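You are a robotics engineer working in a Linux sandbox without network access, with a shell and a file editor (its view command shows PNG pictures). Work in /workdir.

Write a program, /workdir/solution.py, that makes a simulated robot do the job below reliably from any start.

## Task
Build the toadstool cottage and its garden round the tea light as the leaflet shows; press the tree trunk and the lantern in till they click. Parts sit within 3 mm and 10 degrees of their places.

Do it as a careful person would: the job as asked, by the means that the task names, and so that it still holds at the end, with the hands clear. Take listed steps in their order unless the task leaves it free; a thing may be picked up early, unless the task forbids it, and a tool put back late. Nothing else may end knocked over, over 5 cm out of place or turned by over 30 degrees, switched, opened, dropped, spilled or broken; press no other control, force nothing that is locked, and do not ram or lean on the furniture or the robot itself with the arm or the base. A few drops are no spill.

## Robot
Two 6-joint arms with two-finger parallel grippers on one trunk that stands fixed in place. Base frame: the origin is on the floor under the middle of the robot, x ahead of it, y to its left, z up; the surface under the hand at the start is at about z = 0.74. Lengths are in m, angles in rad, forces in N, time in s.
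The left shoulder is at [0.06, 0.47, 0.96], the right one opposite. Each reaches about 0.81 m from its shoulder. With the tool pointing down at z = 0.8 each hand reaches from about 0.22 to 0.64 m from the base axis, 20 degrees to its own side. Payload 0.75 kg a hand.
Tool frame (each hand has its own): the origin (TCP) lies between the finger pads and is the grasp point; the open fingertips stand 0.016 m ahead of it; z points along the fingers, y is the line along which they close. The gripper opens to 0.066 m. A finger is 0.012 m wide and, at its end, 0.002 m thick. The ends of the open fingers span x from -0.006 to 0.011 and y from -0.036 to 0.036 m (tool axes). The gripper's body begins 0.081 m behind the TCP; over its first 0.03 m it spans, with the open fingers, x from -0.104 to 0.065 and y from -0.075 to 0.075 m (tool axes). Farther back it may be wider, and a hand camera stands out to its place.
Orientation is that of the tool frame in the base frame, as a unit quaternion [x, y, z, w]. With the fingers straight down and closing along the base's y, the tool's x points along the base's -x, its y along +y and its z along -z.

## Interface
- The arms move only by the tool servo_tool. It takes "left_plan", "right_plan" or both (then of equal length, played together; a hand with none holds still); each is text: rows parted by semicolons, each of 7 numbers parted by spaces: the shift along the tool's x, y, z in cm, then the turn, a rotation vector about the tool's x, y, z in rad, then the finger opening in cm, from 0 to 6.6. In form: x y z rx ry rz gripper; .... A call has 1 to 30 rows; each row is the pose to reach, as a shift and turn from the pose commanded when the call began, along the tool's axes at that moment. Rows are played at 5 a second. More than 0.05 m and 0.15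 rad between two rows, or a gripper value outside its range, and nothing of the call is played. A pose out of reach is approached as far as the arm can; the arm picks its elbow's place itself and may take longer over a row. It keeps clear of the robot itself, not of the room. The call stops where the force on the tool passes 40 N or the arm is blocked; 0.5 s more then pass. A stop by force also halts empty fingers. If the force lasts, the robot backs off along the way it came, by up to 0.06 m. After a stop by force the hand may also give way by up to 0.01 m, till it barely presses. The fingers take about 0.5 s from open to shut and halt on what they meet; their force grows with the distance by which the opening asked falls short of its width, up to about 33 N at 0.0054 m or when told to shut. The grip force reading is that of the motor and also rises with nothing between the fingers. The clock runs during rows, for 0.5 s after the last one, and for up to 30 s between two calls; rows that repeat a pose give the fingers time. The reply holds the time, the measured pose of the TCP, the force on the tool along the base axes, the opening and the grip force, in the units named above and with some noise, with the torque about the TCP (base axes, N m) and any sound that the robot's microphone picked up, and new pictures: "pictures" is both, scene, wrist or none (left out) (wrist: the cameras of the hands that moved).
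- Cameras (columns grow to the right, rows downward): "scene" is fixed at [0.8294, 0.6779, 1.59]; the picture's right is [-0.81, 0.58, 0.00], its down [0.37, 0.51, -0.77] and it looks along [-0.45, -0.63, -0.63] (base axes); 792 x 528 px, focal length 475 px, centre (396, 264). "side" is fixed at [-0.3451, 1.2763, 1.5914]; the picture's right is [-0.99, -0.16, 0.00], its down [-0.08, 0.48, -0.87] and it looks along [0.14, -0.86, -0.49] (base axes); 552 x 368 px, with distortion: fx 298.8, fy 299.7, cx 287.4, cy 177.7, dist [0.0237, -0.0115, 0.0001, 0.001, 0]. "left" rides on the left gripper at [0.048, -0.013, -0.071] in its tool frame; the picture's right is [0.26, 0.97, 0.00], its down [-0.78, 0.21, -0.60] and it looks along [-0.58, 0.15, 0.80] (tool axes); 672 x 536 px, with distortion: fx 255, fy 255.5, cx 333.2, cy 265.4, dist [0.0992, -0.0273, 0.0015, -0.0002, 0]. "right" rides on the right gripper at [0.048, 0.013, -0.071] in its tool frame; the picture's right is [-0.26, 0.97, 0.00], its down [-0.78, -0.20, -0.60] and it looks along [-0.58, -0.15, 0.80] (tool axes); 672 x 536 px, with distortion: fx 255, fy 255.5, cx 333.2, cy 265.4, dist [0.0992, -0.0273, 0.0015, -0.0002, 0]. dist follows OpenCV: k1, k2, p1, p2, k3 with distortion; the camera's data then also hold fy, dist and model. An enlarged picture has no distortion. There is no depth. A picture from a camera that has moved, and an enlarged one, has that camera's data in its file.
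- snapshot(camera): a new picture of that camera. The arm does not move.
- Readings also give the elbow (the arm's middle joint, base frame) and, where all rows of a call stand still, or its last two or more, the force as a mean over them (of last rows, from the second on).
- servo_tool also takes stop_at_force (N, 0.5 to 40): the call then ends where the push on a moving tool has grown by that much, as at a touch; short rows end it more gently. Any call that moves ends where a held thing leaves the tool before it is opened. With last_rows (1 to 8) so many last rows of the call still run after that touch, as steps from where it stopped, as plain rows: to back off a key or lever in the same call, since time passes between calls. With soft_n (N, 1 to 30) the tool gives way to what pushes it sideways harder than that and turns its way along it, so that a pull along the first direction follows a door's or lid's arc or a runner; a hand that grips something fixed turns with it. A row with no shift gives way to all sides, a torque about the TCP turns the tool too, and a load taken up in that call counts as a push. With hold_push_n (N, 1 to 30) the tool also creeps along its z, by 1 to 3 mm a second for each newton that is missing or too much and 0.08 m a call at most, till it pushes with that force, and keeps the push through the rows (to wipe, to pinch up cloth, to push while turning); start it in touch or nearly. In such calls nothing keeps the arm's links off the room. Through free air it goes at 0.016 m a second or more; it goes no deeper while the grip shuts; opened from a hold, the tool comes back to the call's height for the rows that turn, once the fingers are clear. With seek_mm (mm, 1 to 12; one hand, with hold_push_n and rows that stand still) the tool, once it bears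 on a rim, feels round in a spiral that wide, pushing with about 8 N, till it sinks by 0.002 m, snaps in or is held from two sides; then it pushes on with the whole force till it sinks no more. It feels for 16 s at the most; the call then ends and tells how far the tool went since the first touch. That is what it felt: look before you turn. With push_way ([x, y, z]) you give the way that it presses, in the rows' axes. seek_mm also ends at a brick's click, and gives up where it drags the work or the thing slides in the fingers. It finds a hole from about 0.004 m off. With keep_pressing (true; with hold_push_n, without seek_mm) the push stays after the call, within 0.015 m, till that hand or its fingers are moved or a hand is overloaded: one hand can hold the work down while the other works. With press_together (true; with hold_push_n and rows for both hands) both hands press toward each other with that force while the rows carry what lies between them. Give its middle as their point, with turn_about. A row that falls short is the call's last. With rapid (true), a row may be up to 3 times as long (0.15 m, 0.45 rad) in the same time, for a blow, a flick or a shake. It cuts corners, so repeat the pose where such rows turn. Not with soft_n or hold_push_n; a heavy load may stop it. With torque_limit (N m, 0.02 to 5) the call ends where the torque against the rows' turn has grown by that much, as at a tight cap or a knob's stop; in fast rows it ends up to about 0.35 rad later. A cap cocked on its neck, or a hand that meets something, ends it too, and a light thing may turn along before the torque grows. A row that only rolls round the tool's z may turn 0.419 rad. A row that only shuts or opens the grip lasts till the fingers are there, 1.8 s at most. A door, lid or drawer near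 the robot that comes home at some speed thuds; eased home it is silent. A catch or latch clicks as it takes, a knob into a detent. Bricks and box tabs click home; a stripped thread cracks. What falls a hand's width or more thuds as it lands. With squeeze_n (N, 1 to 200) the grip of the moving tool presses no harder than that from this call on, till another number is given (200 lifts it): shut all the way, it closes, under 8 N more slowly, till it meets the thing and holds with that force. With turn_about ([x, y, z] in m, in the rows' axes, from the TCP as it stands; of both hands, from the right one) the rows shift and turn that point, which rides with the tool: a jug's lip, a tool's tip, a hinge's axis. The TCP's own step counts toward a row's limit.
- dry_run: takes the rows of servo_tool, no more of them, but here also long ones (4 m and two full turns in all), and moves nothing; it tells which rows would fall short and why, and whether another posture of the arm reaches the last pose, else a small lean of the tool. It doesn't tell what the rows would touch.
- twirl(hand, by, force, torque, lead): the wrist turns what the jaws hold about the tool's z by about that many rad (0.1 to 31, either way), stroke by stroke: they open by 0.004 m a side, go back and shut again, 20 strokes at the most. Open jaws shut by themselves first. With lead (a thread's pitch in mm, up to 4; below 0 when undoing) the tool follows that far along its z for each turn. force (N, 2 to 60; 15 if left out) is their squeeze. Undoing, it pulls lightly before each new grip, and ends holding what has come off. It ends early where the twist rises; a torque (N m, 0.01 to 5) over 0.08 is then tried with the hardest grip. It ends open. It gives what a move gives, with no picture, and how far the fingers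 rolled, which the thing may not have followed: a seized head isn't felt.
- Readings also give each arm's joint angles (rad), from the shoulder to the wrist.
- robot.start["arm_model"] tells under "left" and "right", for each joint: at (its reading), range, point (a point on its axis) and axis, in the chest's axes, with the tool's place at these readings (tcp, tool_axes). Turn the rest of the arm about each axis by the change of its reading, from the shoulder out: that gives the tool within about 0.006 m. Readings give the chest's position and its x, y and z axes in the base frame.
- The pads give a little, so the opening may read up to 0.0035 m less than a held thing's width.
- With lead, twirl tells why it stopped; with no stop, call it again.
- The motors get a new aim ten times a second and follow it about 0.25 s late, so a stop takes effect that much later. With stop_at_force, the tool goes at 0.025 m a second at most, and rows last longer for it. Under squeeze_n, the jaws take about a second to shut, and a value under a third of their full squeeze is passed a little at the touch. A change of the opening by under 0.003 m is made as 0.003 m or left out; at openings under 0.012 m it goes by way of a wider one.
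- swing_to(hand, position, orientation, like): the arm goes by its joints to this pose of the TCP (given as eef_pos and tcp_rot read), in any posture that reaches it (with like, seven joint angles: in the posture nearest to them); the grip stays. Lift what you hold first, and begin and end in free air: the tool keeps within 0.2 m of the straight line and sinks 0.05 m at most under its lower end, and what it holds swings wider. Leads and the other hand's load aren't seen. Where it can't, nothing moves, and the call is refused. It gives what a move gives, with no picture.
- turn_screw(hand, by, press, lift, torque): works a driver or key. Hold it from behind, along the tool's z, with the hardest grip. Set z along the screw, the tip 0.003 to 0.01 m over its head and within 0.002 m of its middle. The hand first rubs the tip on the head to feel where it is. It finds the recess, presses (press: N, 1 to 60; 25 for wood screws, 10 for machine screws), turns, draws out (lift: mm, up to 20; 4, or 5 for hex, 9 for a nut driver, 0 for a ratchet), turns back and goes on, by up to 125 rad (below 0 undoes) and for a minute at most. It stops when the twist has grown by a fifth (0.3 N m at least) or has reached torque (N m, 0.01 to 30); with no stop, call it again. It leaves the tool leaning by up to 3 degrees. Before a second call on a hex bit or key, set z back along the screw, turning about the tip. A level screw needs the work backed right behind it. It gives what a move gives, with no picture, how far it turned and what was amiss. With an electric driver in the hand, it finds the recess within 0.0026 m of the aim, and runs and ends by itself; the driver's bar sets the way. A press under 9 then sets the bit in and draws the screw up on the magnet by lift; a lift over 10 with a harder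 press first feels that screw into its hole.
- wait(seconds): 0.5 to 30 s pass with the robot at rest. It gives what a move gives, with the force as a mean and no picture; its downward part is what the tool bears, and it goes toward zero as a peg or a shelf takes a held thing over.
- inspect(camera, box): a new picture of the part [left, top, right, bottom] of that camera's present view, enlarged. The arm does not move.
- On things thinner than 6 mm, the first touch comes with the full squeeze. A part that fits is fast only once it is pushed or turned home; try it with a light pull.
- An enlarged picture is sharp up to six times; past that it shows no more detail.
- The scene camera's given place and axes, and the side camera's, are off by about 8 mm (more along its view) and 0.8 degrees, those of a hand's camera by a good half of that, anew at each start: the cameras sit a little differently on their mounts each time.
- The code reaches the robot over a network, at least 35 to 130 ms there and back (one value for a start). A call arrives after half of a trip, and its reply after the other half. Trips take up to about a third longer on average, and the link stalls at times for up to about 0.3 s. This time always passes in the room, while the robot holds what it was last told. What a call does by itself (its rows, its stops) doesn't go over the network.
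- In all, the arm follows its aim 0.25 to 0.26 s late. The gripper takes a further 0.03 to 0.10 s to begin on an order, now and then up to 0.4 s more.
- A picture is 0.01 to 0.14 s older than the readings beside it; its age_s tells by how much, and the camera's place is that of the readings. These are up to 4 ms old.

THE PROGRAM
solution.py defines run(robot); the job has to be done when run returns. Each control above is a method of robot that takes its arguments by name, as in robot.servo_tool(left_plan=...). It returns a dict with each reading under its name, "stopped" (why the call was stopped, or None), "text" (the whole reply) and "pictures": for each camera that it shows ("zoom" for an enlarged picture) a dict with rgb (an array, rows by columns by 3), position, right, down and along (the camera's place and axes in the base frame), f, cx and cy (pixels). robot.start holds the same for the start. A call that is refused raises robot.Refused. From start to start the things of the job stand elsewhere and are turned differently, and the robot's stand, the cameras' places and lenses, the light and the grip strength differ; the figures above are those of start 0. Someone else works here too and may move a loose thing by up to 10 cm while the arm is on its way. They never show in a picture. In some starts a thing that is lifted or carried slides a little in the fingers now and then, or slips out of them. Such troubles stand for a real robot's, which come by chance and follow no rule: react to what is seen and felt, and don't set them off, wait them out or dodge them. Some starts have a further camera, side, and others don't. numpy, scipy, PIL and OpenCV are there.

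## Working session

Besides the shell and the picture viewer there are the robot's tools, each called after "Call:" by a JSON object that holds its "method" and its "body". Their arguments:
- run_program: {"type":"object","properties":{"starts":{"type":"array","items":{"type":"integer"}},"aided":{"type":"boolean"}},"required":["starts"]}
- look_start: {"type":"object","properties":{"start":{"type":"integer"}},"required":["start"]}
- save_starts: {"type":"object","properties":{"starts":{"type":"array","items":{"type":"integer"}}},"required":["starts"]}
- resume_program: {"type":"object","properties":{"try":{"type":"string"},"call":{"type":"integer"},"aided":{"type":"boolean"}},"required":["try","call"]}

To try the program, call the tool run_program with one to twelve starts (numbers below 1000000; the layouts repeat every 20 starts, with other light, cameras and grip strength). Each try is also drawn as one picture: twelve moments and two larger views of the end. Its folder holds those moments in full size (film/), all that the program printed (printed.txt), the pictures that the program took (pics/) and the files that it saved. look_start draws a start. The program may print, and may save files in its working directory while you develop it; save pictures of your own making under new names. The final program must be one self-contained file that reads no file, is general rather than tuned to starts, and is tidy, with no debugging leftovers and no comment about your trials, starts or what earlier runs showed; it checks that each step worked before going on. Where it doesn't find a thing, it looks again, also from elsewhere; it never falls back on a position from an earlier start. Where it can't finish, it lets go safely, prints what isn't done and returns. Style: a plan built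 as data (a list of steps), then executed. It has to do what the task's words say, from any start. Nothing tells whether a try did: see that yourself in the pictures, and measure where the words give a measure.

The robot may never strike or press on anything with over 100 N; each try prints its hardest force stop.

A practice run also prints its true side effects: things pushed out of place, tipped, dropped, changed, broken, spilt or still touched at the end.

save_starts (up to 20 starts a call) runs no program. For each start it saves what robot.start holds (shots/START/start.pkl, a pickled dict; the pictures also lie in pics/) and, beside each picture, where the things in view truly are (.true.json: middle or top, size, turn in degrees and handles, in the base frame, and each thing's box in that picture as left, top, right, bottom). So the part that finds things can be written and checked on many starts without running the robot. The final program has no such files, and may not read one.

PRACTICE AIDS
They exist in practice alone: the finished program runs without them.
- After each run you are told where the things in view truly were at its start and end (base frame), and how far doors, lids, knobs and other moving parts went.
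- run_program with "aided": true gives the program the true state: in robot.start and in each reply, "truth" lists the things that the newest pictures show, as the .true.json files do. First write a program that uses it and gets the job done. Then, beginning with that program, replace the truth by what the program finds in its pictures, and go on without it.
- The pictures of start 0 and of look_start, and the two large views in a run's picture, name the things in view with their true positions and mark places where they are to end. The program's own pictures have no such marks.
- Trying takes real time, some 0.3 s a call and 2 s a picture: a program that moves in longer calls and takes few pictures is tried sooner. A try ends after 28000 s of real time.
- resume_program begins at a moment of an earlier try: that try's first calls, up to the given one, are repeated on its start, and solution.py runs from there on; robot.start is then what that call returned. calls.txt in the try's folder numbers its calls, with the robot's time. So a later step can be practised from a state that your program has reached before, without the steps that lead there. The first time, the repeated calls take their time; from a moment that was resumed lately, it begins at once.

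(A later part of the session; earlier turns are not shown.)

```bash
cd /workdir && wc -l src/*.py solution.py && cat src/l_work.py
```

```text
    93 src/a_geom.py
   188 src/b_shape.py
   163 src/c_view.py
   168 src/d_parts.py
   147 src/e_fit.py
   172 src/f_kinematics.py
    26 src/g_hand.py
   229 src/h_arm.py
   244 src/i_world.py
   234 src/j_plan.py
   204 src/k_crew.py
   290 src/l_work.py
  2288 solution.py
  4446 total


# ---------------------------------------------------------------- taking and placing

SQUEEZE, FULL_SQUEEZE, CLICK_FORCE = 20, 200, 31
# How far a thing may be turned and shifted from where it is expected.
UNSEEN, IN_HAND, STEADY = (15 * DEG, 2 * MM), (6 * DEG, 2 * MM), (0.7 * DEG, 0.7 * MM)
SEATED = 8 * DEG, 2.3 * MM


class Surprise(Mishap):
    """A closer look has shown a thing to lie otherwise than it was planned for."""


def sideways(shift, axis):
    return shift - axis * (shift @ axis)


def damped(step):
    """A correction that takes small misses for what they mostly are: the motors' chance."""
    return np.r_[step[:3], step[3:] - np.clip(0.35 * step[3:], -0.3 * MM, 0.3 * MM)]


class Handler(Crew):
    def study(self, arm, thing, hold, doubt):
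        """Adds a close look to what is known of a loose thing."""
        views = self.look(arm, corners(thing))
        self.measure(thing, views, doubt, thing.views)
        thing.views = thing.views[-6:] + views[1:]
        if thing.strays(hold.pose.T, 7 * DEG, 3 * MM):
            raise Surprise(f"the {thing.name} lies otherwise than it seemed")

    def line_up(self, arm, goal, axis):
        """Brings the point between the fingertips to the goal, as the camera sees it; gives where it has got to."""
        for attempt in range(8):
            pad = arm.view.tool @ pose(p=PAD)
            step = difference(goal, pad)
            step[:3] *= norm(step[:3]) > (1.5 + 0.5 * attempt) * DEG
            if not step[:3].any() and norm(sideways(step[3:], axis)) < (0.7 + 0.1 * attempt) * MM and norm(step[3:]) < 5 * MM:
                return pad[:3, 3]
            arm.correct(damped(step), pad[:3, 3], axis)
            arm.look()
        raise Mishap(f"the {arm.side} hand can't be lined up")

    def pick(self, arm, thing, hold):
        grasp, axis = inverse(thing.T) @ hold.tool, hold.pose.axis
        rise = axis * ((corners(thing) @ axis).max() - (corners(*fingers(hold.tool, hold.opening)) @ axis).min() + 6 * MM)
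        self.park(self.other(arm))
        self.watch(arm, thing, arm.foresee(shifted(hold.tool, rise)))
        self.study(arm, thing, hold, UNSEEN)
        self.travel(arm, shifted(thing.T @ grasp, rise + 2 * MM * axis), axis, span=hold.opening, pictures="wrist")
        self.study(arm, thing, hold, UNSEEN)
        for _ in range(3):
            goal = thing.T @ grasp @ pose(p=PAD)
            pad = self.line_up(arm, shifted(goal, rise), axis)
            arm.slide(goal[:3, 3] - pad, pad, 4 * MM, pictures="wrist")
            self.measure(thing, self.look(arm, corners(thing)), (1 * DEG, 0.7 * MM))
            if norm(apply(arm.view.tool, PAD) - apply(thing.T @ grasp, PAD)) < 2.6 * MM:
                break
            arm.slide(rise, pad, 4 * MM, pictures="wrist")
            arm.look()
        else:
            raise Mishap(f"the fingers don't get round the {thing.name}")
        grip, thing.views = inverse(arm.view.tool) @ thing.T, []
        arm.play([arm.aim] * 3, span=0, squeeze_n=SQUEEZE)
        if not -4.5 * MM < arm.opening - hold.width < 3 * MM:
            arm.play([arm.aim] * 3, span=hold.opening)
            raise Mishap(f"the fingers have not closed on the {thing.name}")
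        arm.held, arm.grip, arm.width = thing, grip, arm.opening
        arm.slide(axis * 35 * MM, thing.centre, 4 * MM, pictures="wrist")
        self.check_grip(arm, self.look(arm, corners(thing)), (3 * DEG, 1.5 * MM))

    def check_grip(self, arm, views, doubt=IN_HAND):
        arm.held.T = arm.view.tool @ arm.grip
        self.measure(arm.held, views, doubt)
        arm.grip = inverse(arm.view.tool) @ arm.held.T

    def hold_for(self, arm, poses):
        """How the hand can bring what it holds to one of these poses."""
        grasps = Grasps(arm.held.shape, [(inverse(arm.grip), min(arm.opening + 1.5 * MM, WIDE_OPEN - 8 * MM), 0.0)])
        grasps.fitting[0] = True
        leg = best_leg([Station(self.world, arm, arm.held, grasps, poses)])
        if not leg.holds:
            raise NoWay(f"the {arm.held.name} can't be put there as it is held")
        return leg.holds[0]

    def let_go(self, arm, hold):
        thing, arm.held = arm.held, None
        arm.play([arm.aim] * 3, span=hold.opening)
        arm.slide(hold.pose.axis * 25 * MM, thing.centre, 4 * MM, pictures="wrist")

    def put_down(self, arm, poses):
        thing, hold = arm.held, self.hold_for(arm, poses)
        self.park(self.other(arm))
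        self.travel(arm, shifted(hold.tool, 10 * MM * UP), pictures="wrist")
        with suppress(Mishap):
            self.check_grip(arm, self.look(arm, corners(thing)))
        lowest = corners(thing, *fingers(arm.tool, arm.opening))[:, 2].min()
        arm.slide(-UP * (lowest + 1 * MM), thing.centre)
        self.let_go(arm, hold)
        thing.T = shifted(thing.T, -UP * corners(thing)[:, 2].min())


class Fitting:
    """Brings the part in an arm's hand into its seat, while the other arm's camera watches."""

    def __init__(self, crew, arm, step, hold):
        self.crew, self.arm, self.step, self.hold = crew, arm, step, hold
        self.part, self.host = arm.held, crew.world.named(step.host)[0]
        self.seat, self.planned = inverse(self.host.T) @ hold.pose.T, arm.grip

    @property
    def goal(self):
        return self.part.kind.nearest(self.host.T @ self.seat, self.part.T)

    @property
    def axis(self):
        return self.goal[:3, 2]

    @property
    def foot(self):
        return self.part.T[:3, 3]

    @property
    def height(self):
        return (self.foot - self.goal[:3, 3]) @ self.axis

    def sight(self):
        """Measures the host and the part from both hands."""
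        crew, points = self.crew, corners(self.part, Body(self.part.shape, self.goal))
        own, other = crew.look(self.arm, points), crew.look(crew.other(self.arm), points)
        crew.measure(self.host, own + other, STEADY)
        crew.anchor(own, self.host)
        crew.anchor(other, self.host)
        if self.arm.held:
            crew.check_grip(self.arm, own + other)
        else:
            crew.measure(self.part, own + other, IN_HAND)

    def arrive(self):
        crew, arm, hold = self.crew, self.arm, self.hold
        crew.park(crew.other(arm))
        crew.travel(arm, shifted(hold.tool, self.axis * (hold.pose.run + 7 * MM)), self.axis)
        swept = [body for rise in (0, hold.pose.run + 30 * MM) for body in hand(shifted(hold.tool, self.axis * rise), hold.opening)]
        crew.watch(crew.other(arm), self.part, arm.foresee(arm.tool), swept)
        self.sight()

    def enter(self):
        """Lines the part up over the mouth of its seat and lowers it, till it has gone in."""
        depth = self.step.depth
        for attempt in range(14):
            if self.part.strays(self.arm.view.tool @ self.planned, 9 * DEG, 3 * MM):
                raise Mishap(f"the {self.part.name} has shifted in the fingers")
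            miss = difference(shifted(self.goal, self.axis * (depth + 3 * MM)), self.part.T)
            miss[:3] *= norm(miss[:3]) > (1.5 + 0.25 * attempt) * DEG
            aside = sideways(miss[3:], self.axis)
            if self.height < depth - 2 * MM and norm(aside) < 2.5 * MM:
                return
            if miss[:3].any() or norm(aside) > (0.55 + 0.05 * attempt) * MM or self.height < depth + 0.7 * MM:
                dither = sideways(self.crew.random.normal(size=3), self.axis) * max(attempt - 6, 0) * 0.15 * MM
                self.arm.correct(damped(miss) + np.r_[0, 0, 0, dither], self.foot, self.axis)
            else:
                self.arm.slide(self.axis * (depth - 4.5 * MM - self.height), self.foot, pictures="wrist")
            self.sight()
        raise Mishap(f"the {self.part.name} doesn't go into its seat")

    def push(self, most):
        """Presses along the axis with a growing force, till there is a click or the force is reached; then eases off."""
        arm, lag, clicked = self.arm, self.arm.aim - self.arm.angles, False
        for force in np.linspace(0, most, int(most / 4) + 2)[1:]:
            arm.press(-self.axis * force, self.foot)
            clicked = "click" in arm.reply["text"]
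            if clicked:
                break
        arm.play([*eased([arm.aim, arm.angles + lag]), arm.angles + lag])
        return clicked

    def lower(self):
        """Takes the part down as far as the fingers may go."""
        drop = self.hold.pose.drop
        if self.height > drop + 0.5 * MM:
            self.arm.slide(self.axis * (drop - 1.5 * MM - self.height), self.foot, pictures="wrist")
            self.sight()
        if self.step.click:
            self.arm.play([self.arm.aim] * 2, squeeze_n=FULL_SQUEEZE)
            if not self.push(CLICK_FORCE):
                raise Mishap(f"the {self.part.name} has not clicked")
        elif self.height > drop + 1.5 * MM:
            self.push(8)

    def poke(self):
        """Presses on a part that has stuck on its way, with the fingers closed so far that they bear on its top."""
        arm, span = self.arm, max(self.hold.width - 8 * MM, 0)
        rises = np.arange(-25, 30) * MM
        clear = [room(fingers(shifted(arm.tool, self.axis * rise), span), [self.part], MM) > 0 for rise in rises]
        touch = rises[max((k for k, free in enumerate(clear) if not free), default=0)]
        arm.slide(self.axis * max(touch + 4 * MM, 0), self.foot)
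        arm.play([arm.aim] * 3, span=span)
        arm.slide(self.axis * (min(touch, -4 * MM) - min(self.height, self.hold.pose.drop)), self.foot)
        self.push(6)
        arm.slide(self.axis * 20 * MM, self.foot, 4 * MM, pictures="wrist")
        self.sight()

    def run(self):
        arm, part = self.arm, self.part
        self.arrive()
        try:
            self.enter()
            self.lower()
        except Mishap:
            with suppress(Mishap):
                arm.slide(self.axis * (max(self.step.depth - self.height, 0) + 12 * MM), self.foot, 4 * MM)
            raise
        held_at = part.T
        self.crew.let_go(arm, self.hold)
        part.T = self.goal
        try:
            self.sight()
        except Mishap:
            part.T = held_at
            self.sight()
        if part.strays(self.goal, *SEATED) and 0 < self.height < self.step.depth - 2 * MM:
            self.poke()
        if part.strays(self.goal, *SEATED):
            raise Mishap(f"the {part.name} is not in its seat")
        part.T, part.host = part.kind.nearest(part.T, self.host.T @ self.seat), self.host


class Builder(Handler):
    def fetch(self, step, poses):
        """Takes a loose part of the step into a hand that can bring it to one of the poses, and gives that arm."""
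        for _ in range(6):
            loose = sorted((part for part in self.world.named(step.part) if not part.host), key=lambda part: -abs(part.centre[1]))
            routes = ((part, best_route(self.world, self.arms, part, poses)[0]) for part in loose)
            part, route = next(((part, route) for part, route in routes if route), (None, None))
            if not route:
                raise Mishap(f"there is no way to take the {step.part} to its place" if loose else f"the {step.part} has not been found")
            with suppress(Surprise):
                self.pick(route[0].arm, part, route[0].holds[0])
                if len(route) == 1:
                    return route[0].arm
                self.put_down(route[0].arm, [route[0].holds[1].pose])
        raise Mishap(f"the {step.part} can't be taken in the right way")

    def build(self, step):
        if not self.world.named(step.host):
            raise Mishap(f"the {step.host} has not been found")
        seats = [self.world.named(step.host)[0].T @ T for T in step.seats]
        taken = [part.T[:3, 3] for part in self.world.named(step.part) if part.host]
        poses = seat_poses(step, [T for T in seats if all(norm(place - T[:3, 3]) > 8 * MM for place in taken)])
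        arm = self.fetch(step, poses)
        for tries_left in (2, 1, 0):
            try:
                return Fitting(self, arm, step, self.hold_for(arm, poses)).run()
            except Mishap as mishap:
                if not (tries_left and arm.holds) or isinstance(mishap, NoWay):
                    raise
                print(f"{step.part}: {mishap}")

    def recover(self):
        """Gets both hands empty and clear."""
        for arm in self.arms:
            if arm.holds:
                as_held = [tuple(-arm.held.T[2, :3]), tuple(arm.grip[2, :3])]
                self.put_down(arm, layovers(self.world, arm.held, arm.held.kind.layovers)
                              + layovers(self.world, arm.held, as_held, 8 * MM, 8.0))
            arm.held = None
        for arm in sorted(self.arms, key=lambda arm: -arm.tool[2, 3]):
            if self.surveys:
                self.park(arm)
            elif not arm.aim_known:
                arm.swing(REST)

    def work(self, plan):
        for step in plan:
            for attempt in range(4):
                try:
                    if attempt or not self.world.things:
                        self.recover()
                        self.survey()
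                    self.build(step)
                    break
                except Mishap as mishap:
                    print(f"{step.part}: {mishap}")
            else:
                return


def run(robot):
    Builder(robot).work(PLAN)
```

```bash
cd /workdir && cat src/h_arm.py src/k_crew.py
```

```text
# ---------------------------------------------------------------- an arm and its camera

SHOULDER_HEIGHT, MAT_HEIGHT = 0.96, 0.749           # above the floor; the mat's only roughly
ROW_SHIFT, ROW_TURN, MOST_ROWS = 0.04, 0.13, 30
REST = np.array([0.0, -0.3, 1.85, 0.0, 1.4, 0.0])
STIFFNESS = np.array([165.0, 335.0, 335.0, 60.0, 125.0, 60.0])      # of the joints, in N m per rad
STAND_EDGE = 0.128, -0.105      # x and z of the stand's upper front edge from a shoulder, with a margin
PALM_OUTLINE = np.vstack([PALM.points, np.random.default_rng(0).permutation(PALM.wire)[:40]])
FOREARM_SHAPE = Shape([lathe("dark", [(38, -30, 0), (38, 300, 0)], count=8)])


class Mishap(Exception):
    """Something has not gone as planned."""


def sag(angles):
    """How far the joints would hang below their aims without friction."""
    return np.array([0, 0.041, 0.027, 0.15, 0.07, 0]) * levers(angles)


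def friction(angles):
    """How far a moving joint trails its aim."""
    return np.array([0.0024, 0, 0.007, 0.0028, 0.0035, 0.0035]) + np.array([0, 0.028, 0, 0, 0, 0]) * levers(angles)


def clears_stand(angles):
    """Whether the hand keeps off the robot's own stand."""
    T = forward(angles)
    x, z = (T[..., k, :3] @ PALM_OUTLINE.T + T[..., k, 3:] for k in (0, 2))
    return ((x > STAND_EDGE[0]) | (z > STAND_EDGE[1])).all(-1)


def leaning(azimuth, tilt, roll=0.0):
    """The tool's axes when it points down, leaning toward the azimuth, with its camera behind at no roll."""
    return spin(2, azimuth) @ spin(1, -np.asarray(tilt)) @ np.diag([-1.0, 1.0, -1.0]) @ spin(2, roll)


def rows_between(angles):
    """How many rows each step from one set of angles to the next takes."""
    steps = differences(forward(angles[1:]), forward(angles[:-1]))
    return np.maximum(norm(steps[:, :3]) / ROW_TURN, norm(steps[:, 3:]) / ROW_SHIFT)


def eased(path):
    """Rows of angles along a polygon of angles, speeding up and slowing down gently."""
    if len(path) < 2:
        return []
    fine = np.vstack([path[0], *(np.linspace(a, b, 12)[1:] for a, b in zip(path, path[1:]))])
    length = np.r_[0, np.cumsum(rows_between(fine) + 1e-9)]
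    count = int(np.ceil(length[-1])) + 2
    speeds = np.minimum(np.minimum(np.arange(1, count + 1), np.arange(count, 0, -1)), 3)
    while length[-1] * speeds.max() / speeds.sum() > 1:
        speeds = np.insert(speeds, len(speeds) // 2, speeds.max())
    stations = np.cumsum(speeds) / speeds.sum() * length[-1]
    return np.array([np.interp(stations, length, column) for column in fine.T]).T


class Arm:
    def __init__(self, robot, side):
        self.robot, self.side = robot, side
        self.sign = 1 if side == "right" else -1
        self.socket = np.array([0.06, -0.47 * self.sign, SHOULDER_HEIGHT])      # the shoulder as the robot itself reckons
        self.held, self.grip, self.width = None, np.eye(4), 0.0     # the thing in the hand, its pose in the tool's frame
        self.read(robot.start)
        self.aim, self.aim_known, self.span = self.angles.copy(), False, WIDE_OPEN
        self.pull = np.zeros(6)                                     # how far the aims lead the joints against friction
        mount = inverse(shifted(forward(self.angles), self.socket)) @ given_pose(robot.start["pictures"][side])
        self.calibration = Calibration(self.socket - MAT_HEIGHT * UP, mount)
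        self.mat_colours = []

    def read(self, reply):
        turned = Rotation.from_quat(reply[self.side + "_tcp_rot"]).as_matrix()
        self.angles = backward(pose(turned, reply[self.side + "_eef_pos"] - self.socket))
        self.opening = reply[self.side + "_opening"]
        self.force = np.array(reply.get(self.side + "_mean force", reply[self.side + "_ft_force"]))
        self.torque = np.array(reply[self.side + "_ft_torque"])
        self.reply = reply
        if self.held:
            self.held.T = self.tool @ self.grip

    def order(self, control, **arguments):
        """Calls one of the robot's moving controls."""
        try:
            self.read(control(**arguments))
        except self.robot.Refused as refusal:
            raise Mishap(f"a move of the {self.side} arm was refused: {refusal}") from refusal
        trouble = self.reply["stopped"] or ("out of reach" in self.reply["text"] and "a pose is out of reach")
        if trouble:
            self.aim, self.aim_known = self.angles - sag(self.angles), False
            raise Mishap(f"the {self.side} arm was stopped: {trouble}")

    @property
    def tool(self):
        return self.calibration.tool(self.angles)

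    @property
    def holds(self):
        """Whether the thing that was taken is still between the fingers."""
        return bool(self.held) and self.opening > min(self.width / 2, 5 * MM)

    def bodies(self, angles=None, opening=None):
        """The fingers, the palm and the forearm at these readings."""
        angles = self.angles if angles is None else angles
        _, axes, points = chain(angles)
        forearm = self.calibration.shoulder @ pose(shortest_turn(UP, axes[3]), points[2])
        return [*hand(self.calibration.tool(angles), self.opening if opening is None else opening), Body(FOREARM_SHAPE, forearm)]

    def swing(self, aim):
        """Goes by the joints to an aim that is given outright, after which the arm's aim is known again."""
        T, a = shifted(forward(aim), self.socket), aim
        self.order(self.robot.swing_to, hand=self.side, position=T[:3, 3].tolist(),
                   orientation=Rotation.from_matrix(T[:3, :3]).as_quat().tolist(),
                   like=[self.sign * a[0], a[1], 0.0, a[2], self.sign * a[3], a[4], self.sign * a[5]])
        self.aim, self.aim_known = np.array(aim), True

    def play(self, aims, span=None, **options):
        """Plays rows of aims, with the fingers asked to this span."""
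        aims = np.vstack([self.aim, *aims])
        if np.isnan(aims).any():
            raise Mishap("a pose is out of reach")
        aims = np.vstack([np.linspace(a, b, int(rows / 1.08) + 2)[1:] for a, b, rows in zip(aims, aims[1:], rows_between(aims))])
        self.span = self.span if span is None else span
        for first in range(0, len(aims), MOST_ROWS):
            part, last = aims[first:first + MOST_ROWS], first + MOST_ROWS >= len(aims)
            steps = differences(inverse(forward(self.aim)) @ forward(part), np.eye(4))
            rows = np.c_[steps[:, 3:] * 100, steps[:, :3], np.full(len(part), self.span * 100)]
            plan = "; ".join(" ".join(f"{v:.5f}" for v in row) for row in rows)
            self.order(self.robot.servo_tool, **{self.side + "_plan": plan}, **options if last else {})
            for aim, limit in zip(part, friction(part)):
                self.aim, self.pull = aim, np.clip(self.pull + aim - self.aim, -limit, limit)

    def glide(self, shifts, point):
        """Aims that shift a point which rides with the tool, while the commanded turn stays as it is."""
        local, lag = apply(inverse(self.tool), point), self.aim - self.angles
        T = np.tile(forward(self.aim), (len(shifts), 1, 1))
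        for _ in range(3):
            tools = self.calibration.tool(backward(T) - lag)
            T[:, :3, 3] += (point + shifts - tools[:, :3, :3] @ local - tools[:, :3, 3]) @ self.calibration.shoulder[:3, :3]
        return backward(T)

    def heading(self, angles, shift):
        """How the joints turn from these readings when the tool is shifted."""
        tool = self.calibration.tool(angles)
        return self.calibration.angles(shifted(tool, shift)) - self.calibration.angles(tool)

    def aim_for(self, angles, axis):
        """The aim that brings the arm to these readings when it comes down the axis."""
        return angles - sag(angles) + friction(angles) * np.sign(self.heading(angles, -MM * axis))

    def approach(self, aim, axis):
        """Rows that come down the axis to an aim from beyond the joints' friction, which then holds them back alike each time."""
        back = 20 * self.heading(aim, MM * axis)
        back = np.sign(back) * np.maximum(np.abs(back), 2 * friction(aim) + (0.007, 0.016, 0.012, 0, 0, 0))
        wrists = chain(np.array([aim, aim + back]))[2][:, -1]
        shares = [1, 1, 1, 0.75, 0.52, 0.35, 0.22, 0.12, 0.05, 0, 0, 0]
        return backward(np.array([shifted(forward(aim), (wrists[1] - wrists[0]) * share) for share in shares]))

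    def correct(self, step, point, axis):
        """Comes down the axis anew, turned about the point and shifted by the step."""
        if step[:3].any():
            goal = pose(turn(step[:3]), point + step[3:]) @ shifted(self.tool, -point)
            aim = self.aim + self.calibration.angles(goal) - self.calibration.angles(self.tool)
        else:
            aim = self.glide(step[None, 3:], point)[0]
        self.play(self.approach(aim, axis), pictures="wrist")

    def slide(self, shift, point, pace=2 * MM, **options):
        """Goes straight by the shift; gives the part of it that the point has fallen short by."""
        before, count = inverse(self.tool), int(norm(shift) / pace) + 1
        shares = np.minimum(np.arange(1, count + 3) / count, 1)
        aims = self.glide(np.outer(shares, shift), point)
        take_up = np.clip((aims[-1] - self.aim) / 0.003, -1, 1) * friction(self.aim) - self.pull
        self.play(aims + take_up * (abs(take_up[1]) > 0.008), **options)
        return point + shift - apply(self.tool @ before, point)

    def press(self, force, point):
        """Loads each joint so that the tool, which is in touch, presses at the point with this force and no other."""
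        T, axes, points = chain(self.angles)
        wanted = np.cross(axes, apply(T @ inverse(self.tool), point) - points) @ force
        present = -np.cross(axes, T[:3, 3] - points) @ self.force - axes @ self.torque
        self.play(self.aim + np.outer([0.35, 0.7, 1, 1, 1], 0.85 * (wanted - present) / STIFFNESS))

    def look(self):
        """A picture from the hand, located by the grid as far as that shows."""
        if self.side not in self.reply["pictures"] or self.reply is self.robot.start:
            self.play([self.aim], pictures="wrist")
        picture = self.reply["pictures"].pop(self.side)
        expected, covariance = self.calibration.expect(self.angles)
        view = self.view = View(picture, expected)
        view.angles, view.opening, view.sighting = self.angles, self.opening, None
        doubt = np.sqrt(np.diag(covariance))
        found = fit_grid(view, (3 * doubt[:3].max() + 0.01, 3 * doubt[5] + 2 * MM))
        if found:
            view.sighting = Sighting(self.angles, *found[:2])
            self.calibration.learn(view.sighting)
            self.mat_colours.append(found[2])
        return self.locate(view)

    def foresee(self, tool):
        """The view, without a picture of its own, that the camera would have with the tool at this pose."""
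        view = View(self.robot.start["pictures"][self.side], tool @ self.calibration.mount)
        view.screens = fingers(tool, self.opening)
        return view

    def locate(self, view):
        """Gives the view the pose that the grid and the calibration agree on."""
        view.T, covariance = self.calibration.expect(view.angles)
        if view.sighting and view.sighting.placed:
            information, miss = view.sighting.information, difference(view.sighting.T, view.T)
            view.T = nudged(view.T, np.linalg.solve(np.linalg.inv(covariance) + information, information @ miss))
        if self.mat_colours:
            view.balance = MAT_COLOUR / np.median(self.mat_colours[:20], axis=0)
        view.tool = view.T @ inverse(self.calibration.mount)
        view.screens = fingers(view.tool, view.opening)
        return view

    def enlarge(self, points, border=1.25):
        """An enlarged picture round these points, from where the last picture was taken."""
        view = self.view
        pixels = view.project(np.reshape(points, (-1, 3)))
        middle, extent = (pixels.min(0) + pixels.max(0)) / 2, np.ptp(pixels, axis=0) * border
        size = view.size * np.clip((extent / view.size).max(), 1 / 6, 1)
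        corner = np.clip(middle - size / 2, 0, view.size - size)
        box = np.r_[corner, corner + size].round().astype(int).tolist()
        picture = self.robot.inspect(camera=self.side, box=box)["pictures"]["zoom"]
        close = View(picture, view.T @ inverse(view.given) @ given_pose(picture))
        close.balance, close.screens = view.balance, view.screens
        return close


# ---------------------------------------------------------------- two arms that move about and look

# For the left arm, mirrored for the right: x, y, and the tool's azimuth, tilt and roll in degrees.
SURVEY = [(0.3, 0.2, 60, 10, 60), (0.45, 0.25, 90, 25, 30), (0.55, 0.25, 30, 10, -60), (0.35, 0.35, -30, 10, -60),
          (0.3, 0.1, -60, 10, -30), (0.5, 0.05, -30, 40, 0), (0.55, 0.25, 0, 10, 60), (0.55, 0.35, -60, 10, 0),
          (0.5, 0.1, -120, 25, 0), (0.5, 0.15, -120, 10, 0), (0.4, 0.35, -120, 10, -60), (0.45, 0.4, -60, 40, 0)]
SURVEY_HEIGHT = 0.16
BASE_AREA = np.array([[0.33, -0.27], [0.72, 0.22]])
STOREY = 25 * MM            # the steps in which a way is raised till it is free
ARM_MARGIN = 35 * MM        # the room that one arm leaves the other


class NoWay(Mishap):
    """An arm can't get to a place, and hasn't moved."""


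def column(aim, height):
    """Aims that lead straight up, or as nearly so as the arm can, till the tool is at this height."""
    aims = [aim]
    while len(aims) < 14 and forward(aims[-1])[2, 3] + SHOULDER_HEIGHT - MAT_HEIGHT < height:
        T = forward(aims[-1])
        higher = backward(shifted(T, STOREY * UP))
        straight = np.isfinite(strain(higher)) and np.abs(higher - aims[-1]).max() < 0.3
        aims.append(higher if straight else aims[-1] - np.eye(6)[1] * STOREY / norm(T[:2, 3]))
    return aims


@cache
def outlooks():
    """Axes of the tool, each with a vector from its camera to a point that it sees well."""
    grid = np.meshgrid(np.arange(-180, 180, 20), (5, 20, 35, 50, 65), np.arange(-90, 91, 30), (-8, -35, -52), (0.12, 0.16, 0.2, 0.24, 0.29))
    *angles, sight, distance = (values.ravel() for values in grid)
    R = leaning(*np.multiply(angles, DEG))
    return R, (R @ spin(1, sight * DEG))[..., 2] * distance[:, None]


def promise(view, body, others):
    """The information on a body's pose that an enlarged picture from this view would give."""
    outline = visible_outline(view, body, others, 1.5)
    if outline is None:
        return np.zeros((6, 6))
    points, outward, _ = outline
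    J = np.c_[np.cross(points - body.T[:3, 3], outward), outward]
    return 0.05 * J.T @ J / (0.2 * MM) ** 2


def doubt_of(information):
    """How far the foot of a thing may be off, with some regard to its lean."""
    covariance = np.linalg.inv(information + certainty(5 * DEG, 3 * MM))
    return np.sqrt(np.diag(covariance) @ [0.015 ** 2, 0.015 ** 2, 0.003 ** 2, 1, 1, 1])


class Crew:
    def __init__(self, robot):
        self.arms = [Arm(robot, side) for side in ("left", "right")]
        self.world, self.surveys = World(), 0
        self.random = np.random.default_rng(0)

    def other(self, arm):
        return self.arms[arm is self.arms[0]]

    def is_free(self, arm, angles, margin, avoid=()):
        """Whether the arm and its load have this much room at these readings."""
        bodies = arm.bodies(angles, arm.opening if arm.held else WIDE_OPEN)
        tool = bodies[2].T
        bodies += [Body(arm.held.shape, tool @ arm.grip)] if arm.held else fingers(tool, 0.0)
        return (clears_stand(angles) and corners(*bodies)[:, 2].min() >= margin
                and room(bodies, self.world.around(tool[:3, 3], 0.25, [arm.held]), margin) >= margin
                and room(bodies, [*self.other(arm).bodies(), *avoid], ARM_MARGIN) >= ARM_MARGIN)

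    def way(self, arm, goal):
        """Rows that rise from the arm's aim over whatever stands before the goal, and rows that go on from there."""
        for height in np.arange(0.05, 0.33, STOREY):
            up, down = column(arm.aim, height), column(goal, height)[::-1]
            over = np.linspace(down[0], up[-1], int(1.5 * rows_between(np.array([up[-1], down[0]]))[0]) + 2)
            if all(self.is_free(arm, aim + sag(aim), 22 * MM) for aim in over):
                return eased(up), [*eased([up[-1], down[0]]), *eased(down)]
        raise NoWay(f"there is no free way for the {arm.side} arm")

    def steady(self, arm):
        """Makes the arm's aim known again after a stop, in free air."""
        if not arm.aim_known:
            arm.play([arm.aim, *eased(column(arm.aim, 0.17))])
            arm.swing(arm.aim)

    def follow(self, arm, aims, span=None, **options):
        """Finds a way to the first of these aims and plays them; the fingers go to the span once they are clear."""
        if np.isnan(aims).any():
            raise NoWay(f"a pose is out of the {arm.side} arm's reach")
        self.steady(arm)
        rise, rest = self.way(arm, aims[0])
        if span not in (None, arm.span) and len(rise):
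            arm.play(rise)
            rise = []
        arm.play([*rise, *rest, *aims[1:]], span, **options)

    def travel(self, arm, tool, axis=UP, **options):
        """Brings the tool to about this pose, coming down the axis."""
        self.follow(arm, arm.approach(arm.aim_for(arm.calibration.angles(tool), axis), axis)[1:], **options)

    def park(self, arm):
        if np.abs(arm.aim - REST).max() > 0.1:
            self.follow(arm, [REST])

    def look(self, arm, points):
        """A wide picture and an enlarged one round these points."""
        view = arm.look()
        view.screens = view.screens + self.other(arm).bodies()
        close = arm.enlarge(points)
        view.tints = close.tints = TINTS
        return [view, close]

    def watch(self, arm, body, first, avoid=()):
        """Takes the arm to where its camera adds most to what the first view tells of the body."""
        point, mount = apply(body.T, body.shape.centre * (1, 1, 0.7)), arm.calibration.mount
        others = self.world.screens(point, [body]) + self.other(arm).bodies()
        R, sights = outlooks()
        tools = np.tile(np.eye(4), (len(R), 1, 1))
        tools[:, :3, :3], tools[:, :3, 3] = R, point - sights - R @ mount[:3, 3]
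        angles = arm.calibration.angles(tools)
        effort = 0.1 * strain(angles) + norm(sights) / 0.3
        rank = effort + (unit(sights) @ unit(point - first.eye)) ** 2 + self.random.random(len(R)) * 0.5
        chosen = np.nonzero(np.isfinite(rank) & (tools[:, 2, 3] > 0.03) & (point[2] - sights[:, 2] > 0.07))[0]
        for probe in apply(body.T, self.random.choice(body.shape.wire, 8)):
            rank[chosen] += 0.3 * np.any([other.hides(probe, point - sights[chosen]) for other in others], axis=0)
        for obstacle in [*self.other(arm).bodies(), *avoid]:
            local = inverse(obstacle.T) @ tools[chosen]
            points = corners(*hand(np.eye(4), WIDE_OPEN)) @ np.swapaxes(local[:, :3, :3], 1, 2) + local[:, None, :3, 3]
            chosen = chosen[obstacle.shape.distance(points.reshape(-1, 3)).reshape(points.shape[:2]).min(1) > ARM_MARGIN]
        known, options = promise(first, body, others), []
        for i in chosen[np.argsort(rank[chosen])]:
            if self.is_free(arm, angles[i], 23 * MM, avoid):
                doubt = doubt_of(known + promise(arm.foresee(tools[i]), body, others))
                options.append((np.log(doubt) + 0.6 * effort[i], i))
                if len(options) == 40:
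                    break
        for _, i in sorted(options):
            with suppress(NoWay):
                return self.follow(arm, [angles[i] - sag(angles[i])] * 4, WIDE_OPEN, pictures="wrist")
        raise NoWay(f"the {arm.side} arm has no place to look from")

    def measure(self, thing, views, doubt, earlier=()):
        """Fits a thing to new views and earlier ones, starting from about where it should be, and moves it there."""
        others, prior, middle = self.world.screens(thing.centre, [thing]), certainty(*doubt), pose(p=thing.shape.centre)
        best = fit_body(thing.shape, thing.T, [*earlier, *views], prior, others=others)
        for k, step in enumerate(self.random.normal(size=(24, 6)) * np.repeat(doubt, 3)):
            if k < 6 or best.score < CLEAR:
                origin, scale, reaches = (thing.T, 1.5, (5, 3, 2, 1, 0.6)) if k % 2 else (best.T, 0.5, (2, 1, 0.6, 0.6))
                start = nudged(origin @ middle, step * scale) @ inverse(middle)
                best = max(best, fit_body(thing.shape, start, [*earlier, *views], prior, reaches, others, thing.T), key=evidence)
        if fit_body(thing.shape, best.T, views, certainty(0.3 * DEG, 0.2 * MM), (0.6,), others).score < DOUBTFUL:
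            raise Mishap(f"the {thing.name} is not where it was expected")
        self.world.move(thing, thing.kind.nearest(best.T, thing.T))
        return best

    def anchor(self, views, thing):
        """Shifts the views from one camera till they show the thing just where it is."""
        others = self.world.screens(thing.centre, [thing])
        seen = fit_body(thing.shape, thing.T, views, certainty(0.1 * DEG, 0.5 * MM), (1, 0.6), others).T
        for view in views:
            view.T = thing.T @ inverse(seen) @ view.T

    def tour(self, arm):
        """Pictures from all over the arm's side of the mat; every later tour takes them from somewhat different places."""
        views = []
        for entry in SURVEY:
            x, y, azimuth, tilt, roll = entry + self.random.uniform(-1, 1, 5) * (0.03, 0.04, 25, 5, 20) * (self.surveys > 0)
            R = leaning(-arm.sign * azimuth * DEG, tilt * DEG, -arm.sign * roll * DEG)
            aims = [backward(pose(R, np.array([x, -arm.sign * y, MAT_HEIGHT + SURVEY_HEIGHT + rise]) - arm.socket)) for rise in (0, 0.03, 0.06)]
            for aim in aims:
                if np.isfinite(aim).all() and self.is_free(arm, aim + sag(aim), 22 * MM):
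                    with suppress(NoWay):
                        self.follow(arm, [aim] * 3, WIDE_OPEN, pictures="wrist")
                        views.append(arm.look())
                        break
        self.park(arm)
        return [arm.locate(view) for view in views]

    def agree_on_origin(self, tours):
        """Makes both arms count the grid's cells from one origin, by where each of them sees the base."""
        worlds = World(), World()
        for world, views in zip(worlds, tours):
            world.find("base", 1, Volume(views, BASE_AREA, 0.025), views)
            if not world.things:
                raise Mishap("the base has not been found")
        apart = worlds[0].things[0].T[:3, 3] - worlds[1].things[0].T[:3, 3]
        self.arms[1].calibration.shift(np.round(apart / CELL) * CELL * (1, 1, 0))
        for view in tours[1]:
            self.arms[1].locate(view)

    def survey(self):
        """Looks over the whole mat, and brings the world up to date."""
        tours = [self.tour(arm) for arm in self.arms]
        self.surveys += 1
        if not self.world.things:
            self.agree_on_origin(tours)
        views = tours[0] + tours[1]
        volume = Volume(views, WORKSPACE)
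        if not self.world.things:
            mat = volume.mat()
            self.world = World(mat, volume.leaflets(mat[1, 0] + 0.01))
        self.world.update(volume, views)
```

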